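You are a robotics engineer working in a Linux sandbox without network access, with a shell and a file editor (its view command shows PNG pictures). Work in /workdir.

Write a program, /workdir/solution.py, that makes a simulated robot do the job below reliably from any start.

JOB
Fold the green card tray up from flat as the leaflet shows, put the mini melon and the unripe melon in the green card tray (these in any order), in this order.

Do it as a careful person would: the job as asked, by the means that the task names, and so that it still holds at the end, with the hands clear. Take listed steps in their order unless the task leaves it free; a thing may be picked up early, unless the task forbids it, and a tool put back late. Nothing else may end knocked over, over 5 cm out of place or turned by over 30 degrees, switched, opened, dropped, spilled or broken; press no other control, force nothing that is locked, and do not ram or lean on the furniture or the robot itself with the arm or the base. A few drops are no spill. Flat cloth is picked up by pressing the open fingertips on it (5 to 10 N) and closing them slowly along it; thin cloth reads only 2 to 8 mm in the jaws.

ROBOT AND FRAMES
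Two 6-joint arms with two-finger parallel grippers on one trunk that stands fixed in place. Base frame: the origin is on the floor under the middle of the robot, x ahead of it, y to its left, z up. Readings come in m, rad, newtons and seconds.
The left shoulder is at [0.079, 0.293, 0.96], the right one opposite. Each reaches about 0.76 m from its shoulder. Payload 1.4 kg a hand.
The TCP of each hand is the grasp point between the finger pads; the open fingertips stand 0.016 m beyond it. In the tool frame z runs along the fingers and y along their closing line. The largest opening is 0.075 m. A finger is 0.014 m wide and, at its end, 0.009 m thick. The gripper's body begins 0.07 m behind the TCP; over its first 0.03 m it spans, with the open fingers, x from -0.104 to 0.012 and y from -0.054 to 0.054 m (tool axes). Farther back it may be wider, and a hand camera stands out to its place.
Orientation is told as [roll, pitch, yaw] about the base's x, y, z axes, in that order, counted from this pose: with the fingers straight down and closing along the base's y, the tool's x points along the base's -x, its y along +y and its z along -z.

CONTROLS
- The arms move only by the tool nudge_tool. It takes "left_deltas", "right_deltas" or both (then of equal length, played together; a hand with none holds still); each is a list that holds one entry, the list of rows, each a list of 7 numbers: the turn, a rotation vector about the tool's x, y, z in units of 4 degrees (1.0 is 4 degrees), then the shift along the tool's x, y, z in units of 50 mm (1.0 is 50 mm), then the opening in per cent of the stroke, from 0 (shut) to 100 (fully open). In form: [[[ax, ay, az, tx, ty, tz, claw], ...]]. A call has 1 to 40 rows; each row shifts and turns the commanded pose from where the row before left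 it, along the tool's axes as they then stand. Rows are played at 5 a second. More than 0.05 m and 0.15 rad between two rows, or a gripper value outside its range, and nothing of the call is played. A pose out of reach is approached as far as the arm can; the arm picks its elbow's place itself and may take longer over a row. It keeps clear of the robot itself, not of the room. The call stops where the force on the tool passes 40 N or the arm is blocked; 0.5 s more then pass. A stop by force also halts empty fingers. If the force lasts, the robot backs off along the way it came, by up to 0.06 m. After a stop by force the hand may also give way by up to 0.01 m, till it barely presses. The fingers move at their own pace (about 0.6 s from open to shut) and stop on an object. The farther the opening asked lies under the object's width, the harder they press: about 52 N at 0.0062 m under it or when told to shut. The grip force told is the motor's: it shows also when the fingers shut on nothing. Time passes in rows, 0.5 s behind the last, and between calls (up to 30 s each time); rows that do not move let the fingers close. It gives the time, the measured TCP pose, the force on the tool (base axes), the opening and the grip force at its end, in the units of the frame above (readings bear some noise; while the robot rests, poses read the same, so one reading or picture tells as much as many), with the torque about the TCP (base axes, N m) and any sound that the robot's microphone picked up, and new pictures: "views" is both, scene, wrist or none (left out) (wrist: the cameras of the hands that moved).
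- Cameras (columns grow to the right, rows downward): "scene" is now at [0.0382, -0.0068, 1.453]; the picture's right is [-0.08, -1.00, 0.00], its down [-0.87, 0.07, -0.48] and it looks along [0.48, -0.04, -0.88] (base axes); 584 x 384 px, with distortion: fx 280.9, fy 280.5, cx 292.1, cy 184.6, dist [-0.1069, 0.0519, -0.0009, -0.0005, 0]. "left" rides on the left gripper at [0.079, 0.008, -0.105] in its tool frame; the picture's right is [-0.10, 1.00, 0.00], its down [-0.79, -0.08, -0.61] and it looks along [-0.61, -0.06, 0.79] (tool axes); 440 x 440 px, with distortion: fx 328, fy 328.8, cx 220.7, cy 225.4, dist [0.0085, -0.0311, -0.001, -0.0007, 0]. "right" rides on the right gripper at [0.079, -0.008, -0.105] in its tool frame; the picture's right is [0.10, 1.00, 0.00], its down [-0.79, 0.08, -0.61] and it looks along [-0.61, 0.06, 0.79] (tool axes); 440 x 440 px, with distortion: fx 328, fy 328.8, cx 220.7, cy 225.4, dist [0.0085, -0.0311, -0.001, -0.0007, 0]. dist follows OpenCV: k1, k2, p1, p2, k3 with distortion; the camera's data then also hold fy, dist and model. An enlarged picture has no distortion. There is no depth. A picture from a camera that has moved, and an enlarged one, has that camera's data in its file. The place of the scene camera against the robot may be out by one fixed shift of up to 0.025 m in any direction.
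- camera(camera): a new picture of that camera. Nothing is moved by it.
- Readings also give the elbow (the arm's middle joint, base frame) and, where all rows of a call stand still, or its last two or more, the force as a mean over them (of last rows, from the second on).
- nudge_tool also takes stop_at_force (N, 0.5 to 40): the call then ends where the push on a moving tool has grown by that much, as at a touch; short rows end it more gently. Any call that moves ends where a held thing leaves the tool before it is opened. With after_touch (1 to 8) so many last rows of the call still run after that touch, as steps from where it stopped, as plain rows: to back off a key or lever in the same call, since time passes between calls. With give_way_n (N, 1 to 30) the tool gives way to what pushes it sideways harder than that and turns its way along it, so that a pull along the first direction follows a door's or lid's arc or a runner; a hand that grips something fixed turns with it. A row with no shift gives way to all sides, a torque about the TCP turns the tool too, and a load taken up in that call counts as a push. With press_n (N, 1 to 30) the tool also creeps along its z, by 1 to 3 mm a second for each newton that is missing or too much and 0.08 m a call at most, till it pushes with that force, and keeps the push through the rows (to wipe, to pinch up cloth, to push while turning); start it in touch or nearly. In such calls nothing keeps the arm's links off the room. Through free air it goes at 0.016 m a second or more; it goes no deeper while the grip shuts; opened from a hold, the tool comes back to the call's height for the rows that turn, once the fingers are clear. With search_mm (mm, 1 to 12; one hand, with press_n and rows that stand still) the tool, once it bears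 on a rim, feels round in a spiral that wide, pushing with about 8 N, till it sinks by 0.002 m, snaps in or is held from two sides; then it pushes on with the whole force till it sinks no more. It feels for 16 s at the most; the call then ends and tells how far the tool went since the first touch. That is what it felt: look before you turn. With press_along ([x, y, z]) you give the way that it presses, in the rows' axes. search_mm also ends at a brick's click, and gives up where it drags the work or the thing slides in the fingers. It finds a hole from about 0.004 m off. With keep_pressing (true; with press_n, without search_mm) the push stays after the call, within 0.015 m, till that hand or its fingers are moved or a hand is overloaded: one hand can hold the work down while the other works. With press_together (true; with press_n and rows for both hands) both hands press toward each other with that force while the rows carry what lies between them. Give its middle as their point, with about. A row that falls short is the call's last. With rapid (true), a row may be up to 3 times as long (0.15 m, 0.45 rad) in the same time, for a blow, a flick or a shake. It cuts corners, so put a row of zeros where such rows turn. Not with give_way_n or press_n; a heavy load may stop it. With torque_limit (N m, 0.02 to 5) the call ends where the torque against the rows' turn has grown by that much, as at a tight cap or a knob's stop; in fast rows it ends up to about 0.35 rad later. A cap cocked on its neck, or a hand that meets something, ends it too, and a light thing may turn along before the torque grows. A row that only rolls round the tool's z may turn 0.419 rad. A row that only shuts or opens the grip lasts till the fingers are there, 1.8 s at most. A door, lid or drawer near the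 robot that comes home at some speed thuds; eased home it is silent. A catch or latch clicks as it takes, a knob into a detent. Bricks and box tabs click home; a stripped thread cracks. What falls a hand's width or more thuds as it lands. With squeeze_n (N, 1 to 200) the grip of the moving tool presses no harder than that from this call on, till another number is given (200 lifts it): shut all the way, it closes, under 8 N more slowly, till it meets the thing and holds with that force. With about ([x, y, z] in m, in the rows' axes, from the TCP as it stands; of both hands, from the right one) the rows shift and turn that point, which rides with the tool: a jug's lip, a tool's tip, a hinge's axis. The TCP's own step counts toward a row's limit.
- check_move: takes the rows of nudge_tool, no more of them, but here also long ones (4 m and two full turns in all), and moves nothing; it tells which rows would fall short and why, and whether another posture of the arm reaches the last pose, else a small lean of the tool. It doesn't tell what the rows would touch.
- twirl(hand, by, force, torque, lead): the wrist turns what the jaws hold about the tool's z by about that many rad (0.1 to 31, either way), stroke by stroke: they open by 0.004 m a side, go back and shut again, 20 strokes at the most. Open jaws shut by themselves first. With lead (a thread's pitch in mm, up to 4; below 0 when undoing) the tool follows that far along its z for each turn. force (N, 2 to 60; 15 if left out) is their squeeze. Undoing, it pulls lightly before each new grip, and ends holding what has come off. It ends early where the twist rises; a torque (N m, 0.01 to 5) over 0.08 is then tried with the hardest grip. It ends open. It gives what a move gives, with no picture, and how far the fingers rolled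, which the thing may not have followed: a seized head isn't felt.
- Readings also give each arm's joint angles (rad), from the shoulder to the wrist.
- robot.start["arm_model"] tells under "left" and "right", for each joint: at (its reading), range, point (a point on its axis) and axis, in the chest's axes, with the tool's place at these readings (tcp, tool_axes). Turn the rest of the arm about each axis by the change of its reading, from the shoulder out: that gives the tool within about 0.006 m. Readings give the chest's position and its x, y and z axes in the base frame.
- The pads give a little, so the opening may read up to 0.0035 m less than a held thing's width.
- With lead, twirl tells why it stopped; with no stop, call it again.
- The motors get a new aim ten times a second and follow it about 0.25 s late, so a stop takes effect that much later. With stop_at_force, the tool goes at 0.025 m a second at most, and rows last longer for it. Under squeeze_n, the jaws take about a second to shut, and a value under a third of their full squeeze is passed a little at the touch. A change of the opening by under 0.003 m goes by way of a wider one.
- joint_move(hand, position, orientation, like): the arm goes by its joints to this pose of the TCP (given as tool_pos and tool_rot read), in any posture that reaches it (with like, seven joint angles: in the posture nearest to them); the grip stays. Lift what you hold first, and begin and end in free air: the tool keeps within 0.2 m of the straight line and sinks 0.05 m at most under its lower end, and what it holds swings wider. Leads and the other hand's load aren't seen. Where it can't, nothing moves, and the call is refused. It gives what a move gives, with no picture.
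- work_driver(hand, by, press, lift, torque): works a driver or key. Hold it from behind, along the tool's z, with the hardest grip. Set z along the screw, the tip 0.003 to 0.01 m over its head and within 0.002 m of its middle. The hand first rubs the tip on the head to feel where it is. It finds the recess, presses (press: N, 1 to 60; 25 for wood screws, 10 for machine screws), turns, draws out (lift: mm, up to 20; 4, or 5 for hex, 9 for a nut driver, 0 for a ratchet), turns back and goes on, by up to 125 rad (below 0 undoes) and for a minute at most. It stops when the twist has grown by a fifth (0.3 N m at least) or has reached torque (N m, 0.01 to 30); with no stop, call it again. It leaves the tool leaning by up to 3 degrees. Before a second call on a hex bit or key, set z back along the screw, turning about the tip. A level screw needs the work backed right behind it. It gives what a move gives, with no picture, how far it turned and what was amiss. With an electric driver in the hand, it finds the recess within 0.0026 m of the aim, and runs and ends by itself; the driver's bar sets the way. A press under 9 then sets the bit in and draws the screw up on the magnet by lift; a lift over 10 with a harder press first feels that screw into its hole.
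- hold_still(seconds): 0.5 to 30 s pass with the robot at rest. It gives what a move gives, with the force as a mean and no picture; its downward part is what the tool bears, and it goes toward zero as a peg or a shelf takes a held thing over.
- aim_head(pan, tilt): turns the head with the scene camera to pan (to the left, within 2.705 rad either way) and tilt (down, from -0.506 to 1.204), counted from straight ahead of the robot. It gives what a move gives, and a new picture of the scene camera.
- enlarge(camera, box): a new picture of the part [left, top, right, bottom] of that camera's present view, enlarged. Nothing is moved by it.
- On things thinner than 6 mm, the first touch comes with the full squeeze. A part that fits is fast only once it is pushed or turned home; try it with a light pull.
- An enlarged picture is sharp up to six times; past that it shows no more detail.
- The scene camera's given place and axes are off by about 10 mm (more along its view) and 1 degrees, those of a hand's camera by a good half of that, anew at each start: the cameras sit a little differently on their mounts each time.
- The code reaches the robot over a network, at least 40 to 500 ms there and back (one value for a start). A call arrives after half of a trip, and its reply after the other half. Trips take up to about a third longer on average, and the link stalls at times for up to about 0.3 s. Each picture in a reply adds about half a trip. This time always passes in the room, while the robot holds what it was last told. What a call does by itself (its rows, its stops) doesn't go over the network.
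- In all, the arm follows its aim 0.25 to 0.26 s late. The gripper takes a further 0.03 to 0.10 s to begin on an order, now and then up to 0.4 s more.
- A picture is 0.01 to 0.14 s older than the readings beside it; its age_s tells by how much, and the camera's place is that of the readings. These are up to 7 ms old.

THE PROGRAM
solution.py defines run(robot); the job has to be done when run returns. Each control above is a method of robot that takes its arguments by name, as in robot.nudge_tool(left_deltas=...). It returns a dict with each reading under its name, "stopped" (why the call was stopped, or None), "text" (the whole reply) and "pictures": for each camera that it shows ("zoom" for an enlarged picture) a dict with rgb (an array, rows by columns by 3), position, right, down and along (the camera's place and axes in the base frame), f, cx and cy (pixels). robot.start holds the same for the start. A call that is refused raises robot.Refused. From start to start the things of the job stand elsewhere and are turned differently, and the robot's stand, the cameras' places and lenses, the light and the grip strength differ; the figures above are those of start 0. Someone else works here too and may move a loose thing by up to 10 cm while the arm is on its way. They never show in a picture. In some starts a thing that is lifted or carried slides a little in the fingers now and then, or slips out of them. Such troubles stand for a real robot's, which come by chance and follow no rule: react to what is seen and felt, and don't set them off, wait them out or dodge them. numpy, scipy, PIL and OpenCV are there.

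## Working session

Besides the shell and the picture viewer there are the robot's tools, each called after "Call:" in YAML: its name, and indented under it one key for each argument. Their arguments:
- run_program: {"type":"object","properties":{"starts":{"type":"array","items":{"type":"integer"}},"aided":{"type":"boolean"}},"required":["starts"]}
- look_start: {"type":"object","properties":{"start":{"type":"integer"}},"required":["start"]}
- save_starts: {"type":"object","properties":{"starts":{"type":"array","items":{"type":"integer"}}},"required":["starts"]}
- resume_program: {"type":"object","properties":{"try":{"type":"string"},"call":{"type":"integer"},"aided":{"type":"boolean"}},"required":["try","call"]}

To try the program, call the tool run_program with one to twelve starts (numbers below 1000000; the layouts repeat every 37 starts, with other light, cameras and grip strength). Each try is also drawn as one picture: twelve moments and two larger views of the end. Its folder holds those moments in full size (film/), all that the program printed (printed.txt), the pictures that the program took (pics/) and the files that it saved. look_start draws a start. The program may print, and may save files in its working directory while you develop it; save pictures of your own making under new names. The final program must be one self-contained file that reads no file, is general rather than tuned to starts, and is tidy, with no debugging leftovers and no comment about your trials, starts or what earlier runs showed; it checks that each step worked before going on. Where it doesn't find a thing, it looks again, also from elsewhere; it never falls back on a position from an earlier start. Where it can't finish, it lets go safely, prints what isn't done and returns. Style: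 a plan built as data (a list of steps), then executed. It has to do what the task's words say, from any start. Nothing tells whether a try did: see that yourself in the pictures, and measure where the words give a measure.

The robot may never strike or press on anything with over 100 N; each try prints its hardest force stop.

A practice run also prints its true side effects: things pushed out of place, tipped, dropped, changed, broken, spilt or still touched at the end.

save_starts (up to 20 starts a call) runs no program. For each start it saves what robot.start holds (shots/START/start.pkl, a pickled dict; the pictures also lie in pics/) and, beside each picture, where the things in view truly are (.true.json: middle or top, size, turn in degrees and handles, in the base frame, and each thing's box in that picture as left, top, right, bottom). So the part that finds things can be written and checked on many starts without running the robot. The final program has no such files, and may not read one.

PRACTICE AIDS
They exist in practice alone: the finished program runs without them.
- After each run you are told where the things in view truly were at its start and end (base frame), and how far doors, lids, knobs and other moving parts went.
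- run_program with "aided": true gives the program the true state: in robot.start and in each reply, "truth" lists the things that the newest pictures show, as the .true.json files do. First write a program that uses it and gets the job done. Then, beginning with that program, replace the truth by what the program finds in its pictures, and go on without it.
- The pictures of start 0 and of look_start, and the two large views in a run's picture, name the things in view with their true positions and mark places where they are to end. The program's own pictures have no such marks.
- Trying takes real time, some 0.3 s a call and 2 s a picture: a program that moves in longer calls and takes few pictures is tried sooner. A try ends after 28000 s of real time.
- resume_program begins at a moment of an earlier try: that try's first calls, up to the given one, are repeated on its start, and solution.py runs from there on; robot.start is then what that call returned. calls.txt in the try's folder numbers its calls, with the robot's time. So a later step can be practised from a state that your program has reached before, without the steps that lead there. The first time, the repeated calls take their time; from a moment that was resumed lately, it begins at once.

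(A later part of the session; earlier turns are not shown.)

```bash
cd /workdir && sed -n 1,300p src/f_steps.py
```

```text
# ------------------------------------------------------------------ doing the steps

DRAG_FORCE, FOLD_FORCE, LIGHT_SQUEEZE, MELON_SQUEEZE, FULL_SQUEEZE = 6, 16, 14, 22, 200
CREASE_SECONDS, LOOKOUT, PIVOT = 8, 0.15, 0.095
ALL_WAYS = unit(np.array([way for way in product((-1, 0, 1), (-1, 0, 1), (0, 1)) if any(way)]))
PARKED = {arm: np.array([swing, -0.05, 1.45, 1.4, np.pi / 2, 0.0]) for arm, swing in zip(ARMS, (-0.4, 0.05))}


class Moved(StepFailed):
    """A thing is no longer where the stroke was planned for."""


def parked(arm, swing=None):
    """A pose high up and out of the way. The right arm stays in front of its shoulder: the table may end at a wall there."""
    return chain(arm, PARKED[arm] if swing is None else np.array([swing, *PARKED[arm][1:]]), FULL_OPENING)[0]


class Job:
    """What is known of the table, and the actions of which the steps are made."""

    def __init__(self, robot):
        self.rig = Rig(robot)
        self.eyes = Eyes(self.rig)
        self.tray, self.leaflet, self.melons, self.support = None, None, {}, None
        self.holder, self.hold_force, self.held = None, 0, None
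        self.clicks = dict.fromkeys(SIDES, 0)

    def obstacles(self, but=None):
        return [self.leaflet, *(melon for name, melon in self.melons.items() if name != but)]

    # ---- looking

    def sweep(self, arm):
        """A hand's views of the table from high above it, and its poses for them."""
        views, poses = [], []
        for swing in (0.05, 0.4, 0.75):
            self.travel(arm, parked(arm, swing))
            views.append(self.eyes.hand(arm))
            poses.append(self.rig.pose(arm))
        self.travel(arm, parked(arm))
        return views, poses

    def park(self, arms=ARMS):
        for arm in sorted(arms, key=lambda arm: -self.rig.pose(arm).tip[2]):
            if length(self.rig.pose(arm).p - parked(arm).p) > 0.02 and not self.holds(arm):
                self.travel(arm, parked(arm))

    def survey(self):
        """Finds the tray, the leaflet and the melons."""
        for arm in ARMS:
            self.rise(arm, 0.12)
        self.park()
        hands = [view for arm in ARMS for view in self.eyes.learn_mount(arm, *self.sweep(arm))]
        seen = self.eyes.calibrate(hands)
        self.tray = seen.tray
        views = [self.eyes.scene(), *(view.moved(error) for view, error in zip(hands, seen.errors[1:]))]
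        self.leaflet, _ = find_leaflet(views, self.robot_balls())
        self.note_melons(views)
        foot = [self.leaflet.foot + np.cross(UP, self.leaflet.back) * 0.2 * side for side in SIDES]
        rests = [melon.centre + heading(angle) * 0.04 for melon in self.melons.values() for angle in np.arange(8) * np.pi / 4]
        behind = [self.tray.at(end * 0.1, HALF_WIDTH + WALL + 0.04) for end in SIDES]
        self.support = cv2.convexHull(np.float32([*self.tray.corners(), *behind, *foot, *rests])[:, :2].copy())

    def inland(self, point):
        """How far a point lies within the part of the table that is known to be there: all between the things on it."""
        return cv2.pointPolygonTest(self.support, numbers(point[:2]), True)

    def robot_balls(self):
        return np.vstack([self.rig.balls(arm) for arm in ARMS])

    def note_melons(self, views):
        """Notes each melon as the surest of these views shows it, and tells which were seen."""
        sights = sorted(((share / (0.005 + view.doubt[3] * length(melon.centre - view.position)), name, melon) for view in views
                         for name, (melon, share) in find_melons(view, self.robot_balls()).items()), key=lambda sight: sight[0])
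        seen = {name: melon for _, name, melon in sights}
        self.melons.update(seen)
        return set(seen)

    def find_melon(self, name):
        """Looks for a melon with the arms out of the way: by the scene camera, then by each hand."""
        self.melons.pop(name, None)
        self.park()
        if name not in self.note_melons([self.eyes.scene()]) and not any(name in self.note_melons(self.sweep(arm)[0]) for arm in ARMS):
            raise StepFailed(f"the {name} is not seen")

    def look(self, arms, creases=(), search=False):
        """Brings the tray up to date; gives how far the first of these hands truly is from where it reads."""
        seen = self.eyes.sight(self.tray, arms, creases, search)
        if seen.share < 0.4:
            raise StepFailed("the tray is not seen clearly")
        self.tray = seen.tray
        return seen.errors[1, :3]

    def lookout(self, arm, pose):
        """The pose above this one from which the hand's camera sees the most, as far as the other arm leaves room."""
        way = raised(arm, joints_for(arm, pose), TABLE + LOOKOUT)
        clear = [*(self.room_at(arm, np.array(way), FULL_OPENING)[2:] > 0.012), False]
        return chain(arm, way[min(1 + clear.index(False), len(way) - 1)], FULL_OPENING)[0]

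    def line_up(self, posture, stroke_of):
        """Looks at the tray from above a stroke, and fits the posture to where the hand sees it."""
        arm, planned = posture.arm, self.tray
        lookout = self.lookout(arm, posture.pose(0))
        if self.held:
            self.travel(arm, lookout.opened(0.0), 0.13)
        else:
            self.travel(arm, lookout)
        error = self.look([arm])
        if self.tray.distance_to(planned) > 0.02:
            raise Moved("the tray has moved")
        if not self.held:
            self.rig.move(arm, [lookout.opened(float(posture.pose(0).opening))] * 2)
        return replace(posture, shift=posture.shift - error, path=stroke_of(self.tray).path)

    def look_back(self, arm, creases=(), search=False):
        """Looks at the tray from above the place where a hand has just worked."""
        self.travel(arm, self.lookout(arm, self.rig.pose(arm)).opened(self.rig.told[arm].opening))
        self.look([arm], creases, search)

    # ---- getting about

    def room_at(self, arm, q, opening):
        """An arm's least gap, at each of these joint angles, to the other arm and the things that stand about."""
        balls = arm_balls(arm, q, opening)
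        return np.minimum(gap_between(balls, self.rig.balls(OTHER[arm])) - 0.022, room_in_scene(balls, self.obstacles() if self.leaflet else []))

    def room_over_tray(self, arm, q, opening):
        return self.tray.room_for(arm_balls(arm, q, opening)).min(-1) - 0.01 if self.tray else np.ones(q.shape[:-1])

    def way_out(self, arm, q, opening):
        """Joint angles on the way from a tight spot into free air, each step the one that gains the most room."""
        way, best = [q], -np.inf
        while len(way) < 14:
            options = joints_for(arm, chain(arm, way[-1])[0].shifted(0.015 * ALL_WAYS))
            options = np.vstack([options, way[-1] + 0.04 * np.eye(6)[:3], way[-1] - 0.04 * np.eye(6)[:3]])
            options = options[joint_room(options) >= min(joint_room(q), 0.03)]
            merit = sum(-np.exp(-room(arm, options, opening) / 0.01) for room in (self.room_at, self.room_over_tray))
            if not len(options) or merit.max() <= best or best > -0.003:
                break
            way.append(options[merit.argmax()])
            best = merit.max()
        return way

    def travel(self, arm, goal, least_height=0.0):
        """Brings a hand through free air to a pose, by the first of several ways that keeps clear of everything."""
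        rig = self.rig
        rig.resettle(arm)
        start, best, most = rig.told[arm], None, -np.inf
        opening = max(rig.pose(arm).opening, goal.opening)
        ends = rig.joints(arm), joints_for(arm, goal)
        if joint_room(ends[1]) < -0.02:
            raise StepFailed(f"a pose is out of the {arm} arm's reach")
        enough = min(0.015, *self.room_at(arm, np.array(ends), opening) - 0.002)
        for tight, share, height in product((False, True), (0, 0.5, 1), (least_height, 0.16, 0.23, 0.3)):
            if not share and height == least_height:
                exits = [self.way_out(arm, q, opening) if tight else [q] for q in ends]
            out, back = (way[:-1] + raised(arm, way[-1], TABLE + height) for way in exits)
            middle = (out[-1] + back[-1]) / 2
            across = [out[-1], *([middle + share * (PARKED[arm] - middle)] if share else []), back[-1]]
            way = joint_way([*out[:-1], *across, *back[-2::-1]])
            room = min(self.room_at(arm, way, opening).min(), self.room_over_tray(arm, joint_way(across), opening).min())
            if room > most:
                best, most = way, room
            if room >= enough:
                break
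        if most < min(enough, 0.002):
            self.note(f"NOWAY {most:.3f} {enough:.3f} {self.room_at(arm, np.array(ends), opening)} {np.round(ends, 2).tolist()} {rig.joints(OTHER[arm]).round(2)}", arm)
            raise StepFailed(f"the {arm} arm has no clear way")
        openings = np.linspace(start.opening, goal.opening, len(best))
        rig.move(arm, [chain(arm, q, opening)[0] for q, opening in zip(best[1:-1], openings[1:])] + [goal])
        if rig.astray(arm) and length(rig.pose(arm).p - goal.p) < 0.04:
            rig.resettle(arm)
            rig.move(arm, [goal])
        if length(rig.pose(arm).p - goal.p) > 0.015:
            raise StepFailed(f"the {arm} hand did not get where it was sent")

    def descend(self, arm, goal):
        """From a lookout, straight down to a pose."""
        way = raised(arm, joints_for(arm, goal), self.rig.told[arm].tip[2] - 0.03)
        if joint_room(way[0]) < -0.02:
            raise StepFailed(f"a pose is out of the {arm} arm's reach")
        self.rig.move(arm, [chain(arm, q, goal.opening)[0] for q in way[::-1]])
        if length(self.rig.pose(arm).p - goal.p) > 0.012:
            raise StepFailed(f"the {arm} hand did not get down to its place")

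    def rise(self, arm, by):
        """Straight up, as far as the other arm leaves room."""
        pose, opening = self.rig.pose(arm), self.rig.told[arm].opening
        way = np.array(raised(arm, self.rig.joints(arm), pose.tip[2] + by))
        gaps = gap_between(arm_balls(arm, way, opening), self.rig.balls(OTHER[arm]))
        count = [*(gaps[1:] > min(gaps[0], ARM_GAP - 0.01)), False].index(False)
        self.rig.move(arm, [chain(arm, q, opening)[0] for q in way[1:count + 1]], step=0.02)

    def make_way(self, arm, poses, gap=0.1):
        """Takes the other arm off if it is near one of these poses of a hand, or the way up from them."""
        other = OTHER[arm]
        way = np.array([q for pose in poses for q in raised(arm, joints_for(arm, pose), TABLE + LOOKOUT)])
        if gap_between(arm_balls(arm, way, FULL_OPENING), self.rig.balls(other)).min() < gap:
            self.park([other])

    def let_go(self):
        if arm := self.holder:
            self.make_way(arm, [self.rig.pose(arm)], 0.07)
            self.holder = None
            self.rise(arm, 0.09)

    def back_off(self):
        """After trouble: frees both hands, the upper one first, and takes them out of the way, but for one with a melon."""
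        rig, self.holder = self.rig, None
        arms = sorted(ARMS, key=lambda arm: -rig.pose(arm).tip[2])
        for arm in arms:
            pose = rig.pose(arm)
            rig.told[arm] = pose.opened(0.0 if self.holds(arm) else min(pose.opening + 0.015 * (pose.opening > 0.001), FULL_OPENING))
            rig.unsure.add(arm)
            with suppress(StepFailed):
                rig.move(arm, [rig.told[arm]] * 2)
                self.rise(arm, TABLE + 0.12 - pose.tip[2])
        for arm in arms * 2:
            with suppress(StepFailed):
                self.park([arm])

    # ---- a place at which the arms can work

    def effort(self, steps, tray, limit=np.inf):
        """The cost of doing the steps in turn, beginning with this tray, the first counting most; it gives up above the limit."""
        total = 0.0
        for number, step in enumerate(steps):
            stroke = step.stroke(tray)
            total += min(plan_hold(step.hold(tray, stroke.trays), stroke, self.obstacles())[0], 7) ** 2 / (1 + number)
            if total > limit:
                break
            tray = tray.folded({crease: np.radians(angle) for crease, angle in step.result.items()})
        return total

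    def may_stand(self, tray):
        """Whether the middle of the floor lies where there is surely table, and the card keeps clear of the other things."""
        if any(self.inland(tray.at(end * 0.1, side * 0.03)) < 0 for end, side in product(SIDES, SIDES)):
            return False
        rooms = []
        for share in (0, 0.5, 1):
            corners = np.pad(self.tray.toward(tray, share).corners(), ((0, 0), (0, 1)))
            rooms.append(min(thing.room_for(corners).min() - 0.025 * (thing is not self.leaflet) for thing in self.obstacles()))
        return min(rooms) >= min(rooms[0], 0.02) - 0.002

    def handles(self):
        return [side for side in SIDES if self.tray.degrees("wall", side) > 70]

    def better_place(self, steps):
        """If the arms cannot do the first of these steps well where the tray is, a better place for all of them."""
        tray, goal = self.tray, None
        if (first := self.effort(steps[:1], tray)) < 2.7 ** 2:
            return None
        least = self.effort(steps, tray) - 3
        grid, handy = np.arange(-0.18, 0.19, 0.03), PLACE_FOR_ENDS if len(self.handles()) == 2 else PLACE_FOR_WALLS
        spins = np.radians(np.arange(-60, 61, 10) if self.handles() else [-45, -25, 0, 25, 45])
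        places = [Tray(tray.x + x, tray.y + y, tray.yaw + spin, tray.angles) for x, y, spin in product(grid, grid, spins)]
        places.sort(key=lambda place: place.distance_to(handy) + 0.5 * place.distance_to(tray))
        better = (place for place in islice(filter(self.moves_to, places), 120) if self.effort(steps[:1], place) < first - 1)
        for place in islice(better, 20):
            toll = 20 * place.distance_to(tray) + len(self.moves_to(place)) - 1
            if (effort := self.effort(steps, place, least - toll) + toll) < least:
                least, goal = effort, place
        return goal

    def moves_to(self, goal):
        """The moves, if there are any, that take the tray to a place. A flat tray is first slid, then swung."""
        spin = goal.yaw - self.tray.yaw
        if not self.may_stand(goal):
            return []
        if self.handles() or not spin:
            return [partial(self.drag, goal)]
        for pivot in (PIVOT, -PIVOT):
            start = goal.swung(pivot, -spin)
            if self.may_stand(start) and self.effort([swing_step(pivot, spin)], start) < 3 ** 2:
                return [partial(self.drag, start), partial(self.swing, pivot, spin)]
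        return []

    def make_room(self, steps):
        for _ in range(3):
            if not (goal := self.better_place(steps)):
                return
            for move in self.moves_to(goal):
                move()

    def slide(self, posture):
        """Presses the fingertips on the floor and takes them along a stroke."""
        rig, arm, poses = self.rig, posture.arm, [posture.pose(index) for index in range(len(posture.path))]
        self.descend(arm, poses[0].shifted(UP * 0.016))
        rig.move(arm, [poses[0].shifted(-UP * 0.002)], step=0.009)
        rig.play(arm, [pose.shifted(-UP * 0.002) for pose in [poses[0]] * 4 + poses], step=0.012,
                 press_n=DRAG_FORCE, press_along=numbers(-posture.R[2]))
        rig.unsure.add(arm)
        self.rise(arm, 0.04)

    def swing(self, pivot, spin):
        """Turns the flat tray about one end of its floor."""
        self.let_go()
        self.slide(posture := self.get_set(swing_step(pivot, spin)))
        self.tray = self.tray.swung(pivot, spin)
        self.look_back(posture.arm, search=True)
```

```bash
cd /workdir && sed -n 300,560p src/f_steps.py; cat src/g_run.py
```

```text
        self.look_back(posture.arm, search=True)
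        self.let_go()

    def drag(self, goal):
        """Slides the tray to a place, or as far toward it as one arm can."""
        rig, handles = self.rig, self.handles()
        if self.tray.distance_to(goal) < 0.015:
            return
        self.let_go()
        for share in (1, 0.6, 0.3):
            near = self.tray.toward(goal, share)
            makers = [partial(wall_carry, goal=near, side=side) for side in handles] or [partial(floor_drag, goal=near)]
            (_, posture), maker = min(((plan_alone([(arm, maker(self.tray)) for arm in ARMS], self.obstacles()), maker) for maker in makers),
                                      key=lambda option: option[0][0])
            if posture:
                break
        else:
            raise StepFailed("no arm can slide the tray")
        self.make_way(posture.arm, posture.ends())
        arm, posture = posture.arm, self.line_up(posture, maker)
        if handles:
            poses = [posture.pose(index) for index in range(len(posture.path))]
            self.descend(arm, poses[0])
            rig.move(arm, [poses[0].opened(0.0)] * 3, squeeze_n=LIGHT_SQUEEZE)
            rig.move(arm, [pose.opened(0.0) for pose in poses], step=0.015)
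            rig.move(arm, [poses[-1]] * 2, squeeze_n=FULL_SQUEEZE)
            self.rise(arm, 0.04)
        else:
            self.slide(posture)
        self.tray = near
        self.look_back(arm, search=True)

    # ---- folding

    def beside_holder(self, stroke):
        """The cost of the free arm's best posture for a stroke, and that posture."""
        if not (postures := Postures(OTHER[self.holder], stroke, self.obstacles())):
            return np.inf, None
        cost, _, index = postures.best_beside(self.rig.pose(self.holder).tip[None], self.rig.balls(self.holder)[None], [0], ARM_GAP - 0.007)
        return cost, None if index is None else postures[index]

    def get_set(self, step):
        """Sees that one hand holds the tray down for a step, and lines the other up above its stroke."""
        rig, stroke = self.rig, step.stroke(self.tray)
        cost, hold = plan_hold(step.hold(self.tray, stroke.trays), stroke, self.obstacles())
        if not self.holder or not self.beside_holder(stroke)[0] < cost + 0.6:
            self.let_go()
            if hold is None:
                raise StepFailed("the arms cannot reach that part of the tray")
            self.make_way(hold.arm, hold.ends())
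            pose = replace(self.line_up(hold, lambda tray: step.hold(tray, [])), shift=hold.shift).pose(0)
            self.descend(hold.arm, pose.shifted(UP * 0.016))
            rig.move(hold.arm, [pose.shifted(-UP * 0.002)], step=0.009)
            self.holder, self.hold_force = hold.arm, 0
        if step.hold_force != self.hold_force:
            rig.bear_down(self.holder, step.hold_force)
            self.hold_force = step.hold_force
        _, posture = self.beside_holder(step.stroke(self.tray))
        if posture is None:
            raise StepFailed("the free arm finds no posture for its stroke")
        return self.line_up(posture, step.stroke)

    def set_before(self, posture):
        """Sets the fingertips a little before the start of a stroke. One that starts near the table is fitted
        to its felt height; gives that posture, and whether the table was felt."""
        first = posture.path[0]
        start = posture.pose(0).shifted(-first.lead * 0.014)
        if first.point[2] > TABLE + 0.005:
            self.descend(posture.arm, start)
            return posture, False
        self.descend(posture.arm, start.shifted(UP * 0.016))
        start = start.shifted(UP * (TABLE - first.point[2]))
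        height = self.rig.touch_down(posture.arm, start, 0.009)
        return posture.shifted(UP * (height - start.p[2] if height else 0)), bool(height)

    def push_through(self, step, spare=0, **options):
        """Runs a step's stroke, but for so many waypoints at its end."""
        posture, _ = self.set_before(self.get_set(step))
        arm, first, start = posture.arm, posture.path[0], posture.pose(0)
        run_up = [pushing(arm, start.shifted(first.lead * 0.014 * (t - 1)), first.force * t) for t in (0.33, 0.67)]
        self.expect(step)
        self.rig.move(arm, run_up + posture.aims()[:len(posture.path) - spare], **options)
        self.note("pushed", arm)
        return posture

    def expect(self, step):
        self.tray = self.tray.folded({crease: np.radians(angle) for crease, angle in step.result.items()})

    def withdraw(self, step, arm, way, **options):
        """Takes the hand off the card, and looks what has become of it."""
        self.rig.move(arm, way, step=0.015, **options)
        self.look_back(arm, step.creases())

    def lift_edge(self, step):
        """Where no table is felt the fingertips go lower; if its edge then was in their way, the tray is slid from it."""
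        posture, on_table = self.set_before(self.get_set(step))
        posture = posture if on_table else posture.shifted(-UP * 0.006)
        rig, arm, lead, start = self.rig, posture.arm, posture.path[0].lead, posture.pose(0)
        rig.move(arm, [pushing(arm, start.shifted(-lead * before), lead * push - UP * down)
                       for before, push, down in [(0.009, 1, 2), (0.004, 3, 2), (0, 5, 3), (0, 8, 3), (0, 10, 3), (0, 10, 1)]])
        beyond = lead @ (rig.pose(arm).tip - start.tip)
        self.note(f"at edge {beyond * 1e3:.0f} dz {posture.shift[2] * 1e3:.0f} {on_table}", arm)
        if beyond < 0.02:
            self.expect(step)
            rig.move(arm, posture.shifted(lead * max(beyond - 0.002, 0)).aims())
            self.note("lifted", arm)
        here = Pose(rig.pose(arm).p, posture.R)
        self.withdraw(step, arm, [here.shifted(UP * 0.004), here.shifted(UP * 0.012 - lead * 0.036)])
        if not on_table and not step.done(self):
            places = (replace(self.tray, x=self.tray.x + by * lead[0], y=self.tray.y + by * lead[1]) for by in (0.035, -0.03))
            if goal := next(filter(self.may_stand, places), None):
                self.drag(goal)

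    def fold_wall(self, step):
        """The wall is taken on until its ears bear on the flaps, and held there so that the crease takes a set."""
        posture = self.push_through(step, SPARE_WAYPOINTS)
        rig, arm, out, last = self.rig, posture.arm, -posture.path[0].lead, -SPARE_WAYPOINTS - 1
        while last < -1 and rig.load(arm) < FOLD_FORCE:
            last += 1
            rig.move(arm, [posture.aims()[last]])
        self.note(f"pushed {last}", arm)
        rig.wait(CREASE_SECONDS)
        self.withdraw(step, arm, [posture.pose(last).shifted(UP * up + out * off) for up, off in ((0.015, 0.012), (0.035, 0.035), (0.06, 0.05))])

    def turn_ear(self, step):
        posture = self.push_through(step)
        self.rig.wait(CREASE_SECONDS)
        inward = posture.path[-1].lead
        self.withdraw(step, posture.arm, [posture.pose(index) for index in range(len(posture.path) - 1, -1, -2) if posture.path[index].lead @ inward > 0])

    def nudge(self, step):
        posture = self.push_through(step)
        self.withdraw(step, posture.arm, [posture.pose(0).shifted(-posture.path[0].lead * 0.012)])

    def raise_flap(self, step):
        posture = self.push_through(step)
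        self.rig.wait(CREASE_SECONDS)
        out = -posture.path[0].lead
        self.withdraw(step, posture.arm, [posture.pose(-1).shifted(UP * up + out * off) for up, off in ((0.01, 0.04), (0.035, 0.06))])

    def roll_flap(self, step):
        """After the stroke the holding hand lets go. A hard pinch lifts the tabs over the floor and brings them
        above their slots; a light one, slid down, draws them in."""
        rig, clicks = self.rig, self.rig.clicks - self.clicks[step.end]
        afresh = self.tray.degrees("inner", step.end) < ROLLED_BEFORE
        posture = self.push_through(step, squeeze_n=FULL_SQUEEZE if afresh else LIGHT_SQUEEZE)
        arm, last, out = posture.arm, posture.pose(-1), self.tray.way(step.end, 0)
        rig.move(self.holder, [rig.told[self.holder].shifted(UP * 0.02)], step=0.007)
        self.holder = None
        shut = last.shifted(out * (last.opening - 0.008) / 2 + UP * 0.003).opened(0.0)
        rig.move(arm, [shut.shifted(-out * 0.004)] * 2 + [shut] * 3, squeeze_n=FULL_SQUEEZE)
        self.note("pinched", arm)
        for squeeze, depth in ((LIGHT_SQUEEZE, 0.011), (LIGHT_SQUEEZE, 0.015), (LIGHT_SQUEEZE + 8, 0.019)):
            stopped = rig.play(arm, [rig.told[arm]] * 2 + [shut.shifted(-UP * depth)] * 3, step=0.003, squeeze_n=squeeze)
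            self.note("pressed", arm)
            self.clicks[step.end] = rig.clicks - clicks
            if stopped or self.clicks[step.end] >= 2:
                break
        clear = Pose(rig.pose(arm).p, shut.R, 0.035) if self.clicks[step.end] else Pose(rig.pose(arm).p + out * 0.008, shut.R, FULL_OPENING)
        rig.move(arm, [clear] * 4, squeeze_n=FULL_SQUEEZE)
        self.withdraw(step, arm, [clear.shifted(UP * 0.07)])

    # ---- the melons

    def holds(self, arm):
        """Whether a hand has a melon in its jaws."""
        if self.held and self.rig.pose(self.held.arm).opening < 0.035:
            self.held = None
        return bool(self.held) and self.held.arm == arm

    def carries(self, name):
        return any(map(self.holds, ARMS)) and self.held.name == name

    def in_tray(self, name):
        return name in self.melons and (np.abs(self.tray.local(self.melons[name].centre)) < [HALF_LENGTH - 0.02, HALF_WIDTH - 0.012, 0.055]).all()

    def plan_grasp(self, name, arms, like=None):
        melon = self.melons[name]
        choices = [(arm, melon_grasp(melon, arm, short, like)) for arm in arms for short in (0, 0.008, 0.014, 0.02, 0.025)]
        _, posture = plan_alone(choices, [Ground(melon.centre[2] - 0.032), self.tray, *self.obstacles(but=name)])
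        if posture is None:
            raise StepFailed(f"no hand can reach the {name}")
        return posture

    def pick_melon(self, step):
        """Closes in on a melon in stages, looking at it anew at each."""
        rig, name = self.rig, step.melon
        self.let_go()
        self.find_melon(name)
        if self.in_tray(name):
            return
        posture = self.plan_grasp(name, ARMS)
        arm = posture.arm
        self.travel(arm, posture.pose(0))
        for stage in (1, 2, 3):
            planned = self.melons[name]
            if name not in self.note_melons([self.eyes.hand(arm)]) or length(self.melons[name].centre - planned.centre) > 0.06 / stage:
                rig.move(arm, [posture.pose(0)], step=0.015)
                raise Moved(f"the {name} is not where it was")
            posture = self.plan_grasp(name, [arm], posture.R)
            lag = rig.told[arm].p - rig.pose(arm).p
            rig.move(arm, [posture.pose(index).shifted(lag) for index in (stage - 1, stage)], step=0.01)
            self.note(f"stage {stage} lag {(lag * 1e3).round()} now {((posture.pose(stage).p - rig.pose(arm).p) @ posture.R * 1e3).round()}", arm)
        if (posture.pose(3).p - rig.pose(arm).p) @ posture.R[:, 2] > 0.009:
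            rig.move(arm, [posture.pose(1)], step=0.01)
            raise StepFailed(f"the fingers did not get round the {name}")
        grip = posture.pose(-1).shifted(lag)
        rig.move(arm, [grip], step=0.002)
        rig.move(arm, [grip.opened(0.0)] * 5, squeeze_n=MELON_SQUEEZE)
        axis = heading(self.melons.pop(name).yaw) @ posture.R
        self.held = Held(name, arm, rig.pose(arm).opening, posture.path[-1].short, np.arctan(axis[2] / axis[0]))
        self.note("gripped", arm)
        self.rise(arm, 0.05)
        self.note("risen", arm)

    def lay_melon(self, step):
        """Sets the held melon down on the tray's floor, and looks whether it lies there."""
        rig, held, arm = self.rig, self.held, self.held.arm

        def stroke(tray, u, spin):
            melon = Melon(tray.at(u, 0, CARD + MELON_WIDE + 0.003), tray.yaw + spin)
            room = min([tray.room_for(melon.balls(), ["floor"]).min(), *(thing.room_for(melon.balls()).min() for thing in self.obstacles())])
            return melon_lay(tray, melon, held, 100 * max(0.02 - room, 0) + 20 * (room < 0.002))

        makers = [partial(stroke, u=u, spin=spin) for u in (-0.075, -0.055, 0.055, 0.075) for spin in np.arange(12) * np.pi / 6]
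        (_, posture), maker = min(((plan_alone([(arm, maker(self.tray))], self.obstacles()), maker) for maker in makers),
                                  key=lambda option: option[0][0])
        if posture is None:
            raise StepFailed("the hand cannot get into the tray")
        self.make_way(arm, posture.ends())
        posture = self.line_up(posture, maker)
        pose = posture.pose(-1)
        self.descend(arm, pose.shifted(UP * 0.025).opened(0.0))
        height = rig.touch_down(arm, pose.opened(0.0), 0.018)
        posture = posture.shifted(UP * ((height or rig.pose(arm).p[2]) - pose.p[2]))
        self.note(f"laid {posture.shift[2] * 1e3:.0f}", arm)
        pose = posture.pose(-1)
        rig.move(arm, [pose.opened(0.0)] + [pose.opened(held.width + more) for more in (0.004, 0.008, 0.014)], squeeze_n=FULL_SQUEEZE)
        self.held = None
        rig.move(arm, [posture.pose(0)], step=0.012)
        self.look_back(arm)
        self.find_melon(held.name)


# ------------------------------------------------------------------ the plan

@dataclass(eq=False)
class Step:
    """One step: its action, the test that it is done, and for a fold its stroke, its hold and the angles it should leave.

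    A step that is not needed only tidies up for the next, and is passed over when its tries are spent.
    """
    name: str
    action: Callable
    done: Callable
    stroke: Callable = None
    hold: Callable = None
    result: dict = field(default_factory=dict)
    also_moves: tuple = ()
    hold_force: float = 18
    end: int = 0
    melon: str = ""
    tries: int = 4
    needed: bool = True

    def creases(self):
        return (*self.result, *self.also_moves)


WALL_NAMES, END_NAMES = {-1: "near", 1: "far"}, {-1: "left", 1: "right"}


def swing_step(pivot, spin):
    return Step("turn the flat tray", None, None, partial(floor_swing, pivot=pivot, spin=spin),
                lambda tray, trays: hold_down(tray, [(pivot, 0, 0)], tray.way(-np.sign(pivot), 0), trays), hold_force=12)


def wall_steps(side, inland):
    wall, name = ("wall", side), f"the {WALL_NAMES[side]} long wall"

    def hold(tray, trays):
        return wall_hold(tray, side, trays)

    return (Step(f"lift {name}", Job.lift_edge, lambda job: job.tray.degrees(*wall) > 8, lambda tray: edge_lift(tray, wall, inland), hold, {wall: 18}, hold_force=24, tries=6),
            Step(f"fold {name}", Job.fold_wall, lambda job: job.tray.degrees(*wall) > 72, lambda tray: wall_fold(tray, side), hold,
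                 {wall: 86, ("ear", -1, side): -12, ("ear", 1, side): -12}, hold_force=24))


def end_steps(end, inland):
    """The steps that turn an end's ears in, and those that close the end over them."""
    outer, inner, name = ("outer", end), ("inner", end), f"the {END_NAMES[end]} end"
    walls, ears = [("wall", side) for side in SIDES], [("ear", end, side) for side in SIDES]

    def hold(tray, trays):
        return end_hold(tray, end, trays)

    def rolled(job):
        return job.tray.degrees(*outer) > 78 and job.tray.degrees(*inner) > 160

    def lifted(job):
        start, rising, *_ = job.tray.panels()[inner]
        return rolled(job) or (start + INNER * rising)[2] > TABLE + 0.01

    def ear_steps(side):
        ear, wall, ear_name = ("ear", end, side), ("wall", side), f"the {WALL_NAMES[side]} ear of {name}"
        turn_in = Step(f"turn in {ear_name}", Job.turn_ear, lambda job: rolled(job) or job.tray.degrees(*ear) > 70,
                       lambda tray: ear_turn(tray, end, side), hold, {ear: 87}, (wall,))
        return (turn_in,
                replace(turn_in, name=f"square {ear_name}", done=lambda job: rolled(job) or job.tray.degrees(*ear) > 81, tries=2, needed=False),
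                Step(f"straighten the {WALL_NAMES[side]} long wall", Job.nudge, lambda job: rolled(job) or job.tray.degrees(*wall) > 84,
                     lambda tray: wall_nudge(tray, side), hold, {wall: 86}, tries=2, needed=False))

    turn_in, square, straighten = zip(*map(ear_steps, SIDES))
    roll = Step(f"roll the inner wall of {name} over", Job.roll_flap, rolled, lambda tray: flap_roll(tray, end), hold,
                {outer: 90, inner: 180}, hold_force=15, end=end)
    return [turn_in[0], square[0], turn_in[1], square[1]], [
        *turn_in, *square, *straighten,
        Step(f"lift the flap of {name}", Job.lift_edge, lifted, lambda tray: edge_lift(tray, outer, inland), hold, {outer: 6, inner: 6}, hold_force=22, tries=6),
        Step(f"raise the outer wall of {name}", Job.raise_flap, lambda job: job.tray.degrees(*outer) > 24, lambda tray: flap_raise(tray, end),
             hold, {outer: 38, inner: 34}, (*walls, *ears)),
        roll, replace(roll, name=f"seat the tabs of {name}", done=lambda job: job.clicks[end] >= 2, tries=2, needed=False)]


def melon_steps(name):
    return [Step(f"pick up the {name}", Job.pick_melon, lambda job: job.in_tray(name) or job.carries(name), melon=name, tries=6),
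            Step(f"lay the {name} in the tray", Job.lay_melon, lambda job: job.in_tray(name), melon=name, tries=6)]


def make_plan(job):
    """The stages in the leaflet's order. Within a stage, the first step that is not done is the next."""
    (lift_near, fold_near), (lift_far, fold_far) = (wall_steps(side, job.inland) for side in SIDES)
    (left_ears, close_left), (right_ears, close_right) = (end_steps(end, job.inland) for end in SIDES)
    nearest_first = sorted(MELONS, key=lambda name: length(job.melons[name].centre - ARM_BASE["right"]) if name in job.melons else np.inf)
    hemmed_in = job.effort([lift_near], job.better_place([lift_near, fold_near]) or job.tray) > 3.6 ** 2
    return [("raise the long walls", [lift_far, fold_far, lift_near, fold_near] if hemmed_in else [lift_far, lift_near, fold_near, fold_far]),
            ("turn the ears in", [replace(step, tries=2, needed=False) for step in left_ears] + right_ears),
            ("close the right end", close_right),
            ("close the left end", close_left),
            ("put the melons in the tray", [step for name in nearest_first for step in melon_steps(name)])]


def do_stage(job, steps, later):
    """Works through a stage, and backs off, looks and tries again where a step goes wrong."""
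    tries = Counter()
    while step := next((step for step in steps if not step.done(job) and (step.needed or tries[step] < step.tries)), None):
        if tries[step] >= step.tries:
            raise StepFailed(f"could not {step.name}")
        tries[step] += 1
        try:
            if step.stroke:
                ahead = [fold for fold in steps + later * bool(job.handles()) if fold.stroke and fold.needed and not fold.done(job)]
                job.make_room(list(dict.fromkeys([step, *ahead])))
            job.begin(step)
            step.action(job, step)
        except Moved as trouble:
            job.note(f"MOVED {trouble}", "left")
            tries[step] -= 0.75
        except StepFailed as trouble:
            print(f"Trouble in trying to {step.name}: {trouble}")
            job.back_off()
            with suppress(StepFailed):
                job.look(ARMS, step.creases())


def run(robot):
    job = JOB(robot)
    job.survey()
    plan = make_plan(job)
    try:
        while plan:
            do_stage(job, plan[0][1], [step for _, steps in plan[1:] for step in steps])
            plan.pop(0)
    except StepFailed as trouble:
        print(f"Stopped: {trouble}. Not done: {'; '.join(title for title, _ in plan)}.")
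    job.back_off()
```

```bash
cd /workdir && cat dev.py; cat mock.py; cat tr.py tr2.py; cat ed.py
```

```text
import pickle, time
np.set_printoptions(precision=3, suppress=True, linewidth=170)
_print = print
def print(*a):
    if __name__ == 'mock': return _print(*a)
    with open('trace.txt', 'a') as f: _print(*a, file=f)
def truth_of(reply): return {t['name'].replace('green card tray ', ''): t for t in reply.get('truth', [])}
def tray_from_truth(T, old=None):
    if 'green card tray' in T:
        t = T['green card tray']; y = np.radians(t['yaw'])
        if old is not None: y = old.yaw + (y - old.yaw + np.pi/2) % np.pi - np.pi/2
        else: y = y if np.sin(y) < 0 else y - np.pi
        tray = Tray(t['centre'][0], t['centre'][1], y)
    else: tray = Tray(old.x, old.y, old.yaw)
    if old is not None: tray.angles = dict(old.angles)
    tops = {}
    for n, t in T.items():
        if 'pivot' not in t: continue
        u, v, _ = tray.local(np.array(t['pivot'])); e, s, a = int(np.sign(u)), int(np.sign(v)), np.radians(t['now'])
        if 'ear' in n: tray.angles['ear', e, s] = a
        elif 'outer' in n: tray.angles['outer', e] = a
        elif 'top' in n or 'inner' in n: tops.setdefault(e, []).append(a)
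        else: tray.angles['wall', s] = a
        if 'top' in n: TOPS[e] = f'(t{t["now"]:.0f})'
    for e, a in tops.items(): tray.angles['inner', e] = 2*np.mean(a)
    return tray
def leaflet_from_truth(t):
    y = np.radians(t['yaw']); back = heading(y + np.pi/2); c = np.array([*t['centre'][:2], TABLE])
    if back @ c < 0: back = -back
    return Leaflet(c - back*0.0965, back)
def fmt(tray):
    A = {k: int(round(np.degrees(a))) for k, a in tray.angles.items()}
    return (f"({tray.x:.3f},{tray.y:.3f},{np.degrees(tray.yaw):.0f}) W{A['wall',-1]},{A['wall',1]} " +
            ' '.join(f"[{e:+d} E{A['ear',e,-1]},{A['ear',e,1]} O{A['outer',e]} I{A['inner',e]}{TOPS.get(e,'')}]" for e in SIDES if any(abs(a) > 1 for k, a in A.items() if k[0] != 'wall' and k[1] == e)))
TOPS = {}
CALLS = [0]; PICS = [0]; TRUE = {'tray': None, 'things': {}}; OVERRIDE = True
def keep(*item):
    if __name__ != 'mock':
        with open('log.pkl', 'ab') as f: pickle.dump(item, f)
_call = Rig.call
def call(self, control, **k):
    CALLS[0] += 1
    t0 = self.reply['clock']; r = _call(self, control, **k)
    rows = max([len(v[0]) for n, v in k.items() if n.endswith('_deltas')], default=0)
    if rows and not r['stopped'] and r['clock'] - t0 < rows*.2 + .45: print(f"   SHORT call {CALLS[0]} {r['clock']-t0:.1f}s for {rows} rows")
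    picture = None
    if control in ('camera', 'enlarge'):
        PICS[0] += 1; picture = dict(next(iter(r['pictures'].values())) if control == 'x' else r['pictures']['zoom' if control == 'enlarge' else k['camera']])
        picture['rgb'] = cv2.imencode('.png', picture['rgb'])[1].tobytes()
        if T := truth_of(r):
            TRUE['things'].update(T)
            if TRUE['tray'] or 'green card tray' in T: TRUE['tray'] = tray_from_truth(T, TRUE['tray'])
    keep('call', CALLS[0], control, k, {n: v for n, v in r.items() if n not in ('pictures', 'arm_model', 'text') and (picture or n != 'truth')}, picture)
    if r['heard']: print('   HEARD', r['heard'])
    if r['stopped']: print(f'   STOP #{CALLS[0]}', r['stopped'][:90])
    return r
Rig.call = call
def off(a, b):
    d = np.degrees(a.numbers() - b.numbers()); names = ['W-', 'W+', 'E--', 'E-+', 'E+-', 'E++', 'O-', 'O+', 'I-', 'I+']
    return f"{a.distance_to(b)*1e3:.0f}mm " + ' '.join(f'{n}{x:+.0f}' for n, x in zip(names, d[3:]) if abs(x) > (8 if n[0] == 'I' else 3.5))
class DevEyes(Eyes):
    def scene(self, around=None):
        self.taken.append(Eyes.scene(self, around)); return self.taken[-1]
    def hand(self, arm):
        self.taken.append(Eyes.hand(self, arm)); return self.taken[-1]
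    def calibrate(self, hands):
        seen = Eyes.calibrate(self, hands); true = TRUE['tray']
        print('survey', fmt(seen.tray), f'share {seen.share:.2f}', true and off(seen.tray, true), 'scene', (seen.errors[0]*1e3).round(), 'mounts', {a[0]: len(m) for a, m in self.mounts.items()})
        keep('calibrate', CALLS[0], self.scene_error)
        return seen
    def sight(self, tray, arms, creases, search):
        self.taken = []; first = CALLS[0] + 1; t0 = time.process_time()
        seen = Eyes.sight(self, tray, arms, creases, search); true = TRUE['tray']
        keep('sight', first, CALLS[0], tray.numbers(), arms, creases, search, self.scene_error, self.mounts, seen.tray.numbers(), seen.errors, seen.share, true and true.numbers())
        self.remark = f"s{seen.share:.2f}{'W' * (len(self.taken) > len(arms) + 1)} e{(seen.errors[1, :3]*1e3).round()}"
        if true:
            self.remark += ' off ' + off(seen.tray, true)
            if OVERRIDE:
                views = [replace(self.taken[-1], doubt=np.full(6, .01)), *self.taken[:len(arms)]]
                errors = np.vstack([np.zeros(6), first_errors(true, views[1:], (.04, .04, .12))])
                _, errors, _ = refine(true, np.r_[1e-5, 1e-5, 1e-5, np.full(10, .01)], views, errors, (.016, .011, .007, .005, .003))
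                self.remark += f" true e{(errors[1, :3]*1e3).round()}"
                seen = Sighting(Tray.of(true.numbers()), errors, 1.0)
        return seen
class DevJob(Job):
    def __init__(self, robot):
        Job.__init__(self, robot); self.eyes = DevEyes(self.rig); self.eyes.taken = []
        keep('start', {**{k: v for k, v in robot.start.items() if k != 'pictures'}}, self.eyes.casts)
        if T := truth_of(robot.start): TRUE['things'].update(T); TRUE['tray'] = tray_from_truth(T) if 'green card tray' in T else None
    def survey(self):
        Job.survey(self); T = TRUE['things']
        print('leaflet', self.leaflet.foot[:2], round(np.degrees(np.arctan2(*self.leaflet.back[1::-1]))), 'leaflet' in T and (leaflet_from_truth(T['leaflet']).foot - self.leaflet.foot)[:2])
        if OVERRIDE and 'leaflet' in T: self.leaflet = leaflet_from_truth(T['leaflet'])
    def note_melons(self, views):
        seen = Job.note_melons(self, views); T = TRUE['things']; keep('melons', CALLS[0], len(views), {n: (self.melons[n].centre, self.melons[n].yaw) for n in seen})
        print('   melons', *(f"{n[0]} {self.melons[n].centre}" + (f" off {((self.melons[n].centre - T[n]['centre'])*1e3).round()} {(np.degrees(self.melons[n].yaw) - T[n]['yaw'] + 90) % 180 - 90:.0f}" if n in T else '') for n in sorted(seen)))
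        return seen
    def begin(self, step): print(f"== #{CALLS[0]} {self.rig.reply['clock']:.0f}s {step.name}")
    def look(self, arms, creases=(), search=False):
        try: return Job.look(self, arms, creases, search)
        finally: print(f"   {'SEE' if creases or search else 'aim'} {arms[0][0]}", fmt(self.tray) if creases or search else '', getattr(self.eyes, 'remark', ''))
    def drag(self, goal):
        print(f'== #{CALLS[0]} drag to', fmt(goal)[:19]); Job.drag(self, goal)
    def swing(self, pivot, spin):
        print(f'== #{CALLS[0]} drag SWING', pivot, fmt(self.tray.swung(pivot, spin))[:19]); Job.swing(self, pivot, spin)
    def note(self, tag, arm):
        rig, tray = self.rig, self.tray
        f = np.array(rig.reply[arm + '_wrist_force']); p = rig.pose(arm)
        s = f"   {tag} {arm[0]} {(tray.local(p.tip)*1e3).round()} F{np.array([f@tray.way(1,0), f@tray.way(0,1), f[2]]).round()} w{p.opening*1e3:.0f}"
        if TRUE['tray'] and __name__ != 'mock' and tag.split()[0] in ('pushed', 'pinched', 'lifted', 'pressed'): rig.call('camera', camera=arm); s += ' ' + fmt(TRUE['tray'])
        print(s)
    def get_set(self, step):
        p = Job.get_set(self, step); T = self.tray; R = p.R
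        print(f"   hold {(T.local(self.rig.pose(self.holder).tip)[:2]*1e3).round()} posture {p.arm[0]} at {(T.local(p.path[0].point + p.shift)*1e3).round()} z({R[:,2]@T.way(1,0):.2f},{R[:,2]@T.way(0,1):.2f}) x{np.degrees(np.arctan2(R[:,0]@T.way(0,1),R[:,0]@T.way(1,0))):.0f}")
        return p
    def plan_grasp(self, name, arms, like=None):
        p = Job.plan_grasp(self, name, arms, like); m = self.melons[name]
        print(f"   grasp {p.arm[0]} short {p.path[-1].short*1e3:.0f} tilt {np.degrees(np.arccos(-p.R[2,2])):.0f} slope {np.degrees(np.arcsin(abs(p.R[2,1]))):.0f} skew {np.degrees(np.arcsin(abs(p.R[:,1]@heading(m.yaw)))):.0f}")
        return p
JOB = DevJob
"""Kinematic smoke test: python3 mock.py START [-v].  Strokes are assumed to work, the eyes are faked (-e: real eyes on the start pictures)."""
import os; os.environ['OMP_NUM_THREADS']=os.environ['OPENBLAS_NUM_THREADS']='1'
import sys, json, pickle, time, io, contextlib, numpy as np
G = {'__name__': 'mock'}; import types; sys.modules['mock'] = types.ModuleType('mock'); exec(compile(open('/workdir/solution.py').read(), 'solution.py', 'exec'), G); globals().update({k: v for k, v in G.items() if not k.startswith('__') and k != 'print'})
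class Refused(Exception): pass
class Robot:
    Refused = Refused
    def __init__(s, N):
        s.start = pickle.load(open(f'/workdir/shots/{N}/start.pkl', 'rb')); s.clock = 0; s.calls = 0; s.N = N; s.least = 0; s.heard = ''
        s.things = {t['name'].replace('green card tray ', ''): t for c in ('scene', 'left', 'right') for t in json.load(open(f'/workdir/shots/{N}/pics/000_{c}.true.json'))['things']}
        s.P = {a: Pose(np.array(s.start[a+'_tool_pos']), Rotation.from_euler('xyz', s.start[a+'_tool_rot']).as_matrix() @ TOOL_DOWN, .075) for a in ARMS}
    def reply(s, stopped=None, **k):
        s.calls += 1; r = dict(stopped=stopped, text='', clock=s.clock, heard=s.heard, **k); s.heard = ''
        for a, P in s.P.items():
            P = P.shifted(UP * max(0, TABLE - P.tip[2]))
            q = joints_for(a, P)
            if joint_room(q) < -0.03:
                far = 0
                while np.isnan(q).any(): P = P.shifted(-.002 * unit(P.p - ARM_BASE[a])); q = joints_for(a, P); far += 2
                print('   MOCK out of range', a, far or q.round(2))
            r.update({a+'_tool_pos': list(P.p), a+'_tool_rot': list(Rotation.from_matrix(P.R @ TOOL_DOWN).as_euler('xyz')), a+'_gripper_width': max(P.opening, s.least),
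                      a+'_joint angles': list(np.insert(q, 2, 0)), a+'_wrist_force': [0, 0, 3000 * max(0, TABLE - s.P[a].tip[2]) + 9 * (s.least > 0 and P.p[2] < TABLE + .036)], a+'_finger_force': 0})
        return r
    def nudge_tool(s, squeeze_n=None, **k):
        s.clock += .7
        if squeeze_n: s.least = .053 * (squeeze_n == MELON_SQUEEZE)
        for a in ARMS:
            for row in k.get(a+'_deltas', [[]])[0]:
                row = np.array(row); P = s.P[a]; s.clock += .2
                assert len(k[a+'_deltas'][0]) <= 40 and length(row[3:6]) <= 1 and length(row[:3])*np.radians(4) <= .15 and np.isfinite(row).all(), row
                s.P[a] = P = Pose(P.p + P.R @ row[3:6]*.05, P.R @ turn(row[:3]*np.radians(4)), row[6]*.00075)
        return s.reply()
    def joint_move(s, hand, position, **k): s.clock += 1; s.P[hand] = Pose(np.array(position), s.P[hand].R, s.P[hand].opening); return s.reply()
    def hold_still(s, seconds): s.clock += seconds; return s.reply()
    def camera(s, camera): return s.reply(pictures={camera: s.start['pictures'][camera]})
    def enlarge(s, camera, box): return s.reply(pictures={'zoom': s.start['pictures'][camera]})
class MockJob(DevJob):
    def __init__(s, robot):
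        DevJob.__init__(s, robot); T = robot.things; e = s.eyes
        s.true = {k: Melon(np.array(T[k]['centre']), np.radians(T[k]['yaw'])) for k in MELONS}
        if '-e' in sys.argv: return
        e.hand = e.scene = lambda *a: e.whole_scene
        e.calibrate = lambda hands: Sighting(tray_from_truth(T), np.zeros((7, 6)), 1)
        e.sight = lambda tray, *a: Sighting(tray, np.zeros((3, 6)), 1)
        G['find_leaflet'] = lambda *a: (Leaflet(*pickle.load(open('/workdir/leaf.pkl', 'rb'))[robot.N % 37]), 200)
        G['find_melons'] = lambda *a: {k: (m, 1) for k, m in s.true.items() if not (s.held and s.held.name == k)}
    def note(s, tag, arm):
        if tag == 'pressed': s.rig.clicks += 2
        if tag.startswith('laid'): s.true[s.held.name] = Melon(s.rig.pose(arm).p + s.rig.pose(arm).R[:, 2] * s.held.short + UP * .014, np.arctan2(*s.rig.pose(arm).R[1::-1, 0]))
        DevJob.note(s, tag, arm)
    def get_set(s, step):
        stroke = step.stroke(s.tray); s.costs.append(plan_hold(step.hold(s.tray, stroke.trays), stroke, s.obstacles())[0]); return DevJob.get_set(s, step)
    costs = []
G['JOB'] = MockJob; G['pushing'] = lambda arm, pose, force: pose
def one(N):
    R = Robot(N); out = io.StringIO(); t0 = time.process_time(); MockJob.costs = []
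    with contextlib.redirect_stdout(out):
        try: G['run'](R)
        except Exception: import traceback; print('Trouble', traceback.format_exc()[-700:].replace('\n', '\nTrouble '))
    text = out.getvalue(); t = tray_from_truth(R.things)
    if '-v' not in sys.argv: text = ' ; '.join(dict.fromkeys(l.replace('Trouble in trying to', '!')[:150].split('drag ')[-1] for l in text.split('\n') if any(w in l for w in ('Trouble', 'Stopped', 'MOCK', 'drag'))))
    return f"{N} {fmt(t)[:18]} {R.clock:.0f}s cpu {time.process_time()-t0:.0f} costs {' '.join(f'{c:.0f}' for c in MockJob.costs)} {text}"
if __name__ == '__main__':
    from multiprocessing import Pool
    Ns = [int(a) for a in sys.argv[1:] if a[0] != '-'] or range(37)
    for line in Pool(2).imap(one, Ns): print(line, flush=True)
"""tr.py RUN STARTS [from-regex [to-regex]] : one line per step"""
import sys,re
run=sys.argv[1]
for s in sys.argv[2].split(','):
    t=open(f'/workdir/runs/{run}_start{s}/trace.txt').read()
    t=re.sub(r'\[-1 E[^]]* O-?[01] I-?[012](\(t-?[01]\))?\](?= ?\[\+1 E[^]]* O\d\d)','',t); t=re.sub(r' O-?[01] I-?[012](\(t-?[012]\))?','',t)
    t=re.sub(r'\. +',' ',t); t=t.replace('.]',']'); t=re.sub(r'\[ +','[',t); t=re.sub(r'(w\d+) \(0\.[0-9,.-]*\)',r'\1',t); t=re.sub(r' +',' ',t)
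    if '-v' not in sys.argv: t=re.sub(r's\d\.\d\dW? e\[[^]]*\] off [^\n]*?true ','',t)
    t=re.sub(r'stopped in row (\d+) \((\w)\w+ hand\): the force on the tool passed its limit at (\d+) N[^\n]*',r'row\1 \2 \3N',t)
    t=re.sub(r'Trouble in trying to [^:]*:','!!',t); t=t.replace(' the ',' ').replace(' long wall',' W').replace('posture ','').replace('0.','.')
    steps=[re.sub(r'\n ?','; ',x.strip()) for x in t.split('== ')]
    a=[x for x in sys.argv[3:] if x!='-v']; on=not a
    print('---',s)
    for x in steps:
        if a and re.search(a[0],x): on=True
        if len(a)>1 and on and re.search(a[1],x): break
        if on: print(x[:900])
"""tr2.py RUN STARTS REGEX : the steps that match, shortened"""
import sys,re,subprocess
for line in subprocess.run(['python3','/workdir/tr.py',sys.argv[1],sys.argv[2]],capture_output=True,text=True).stdout.split('\n'):
    if line.startswith('---') or re.search(sys.argv[3],line.split(';')[0]):
        line=re.sub(r'; aim \w e\[[^]]*\]','',line); line=re.sub(r' e\[[^]]*\]','',line); line=re.sub(r'(SEE \w) \([^)]*\)',r'\1',line)
        if len(sys.argv)>4:
            for r in sys.argv[4:]: line=re.sub(r,'',line)
        print(line)
class F:
    def __init__(s,p): s.p='/workdir/'+p; s.t=open(s.p).read()
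    def __enter__(s): return s
    def __exit__(s,e,*a):
        if e is None: open(s.p,'w').write(s.t)
    def swap(s,old,new):
        assert s.t.count(old)==1,(s.t.count(old),old); s.t=s.t.replace(old,new)
    def between(s,a,b,new):
        assert s.t.count(a)==1,(s.t.count(a),a)
        i=s.t.index(a); j=s.t.index(b,i) if b else len(s.t); s.t=s.t[:i]+new+s.t[j:]
```

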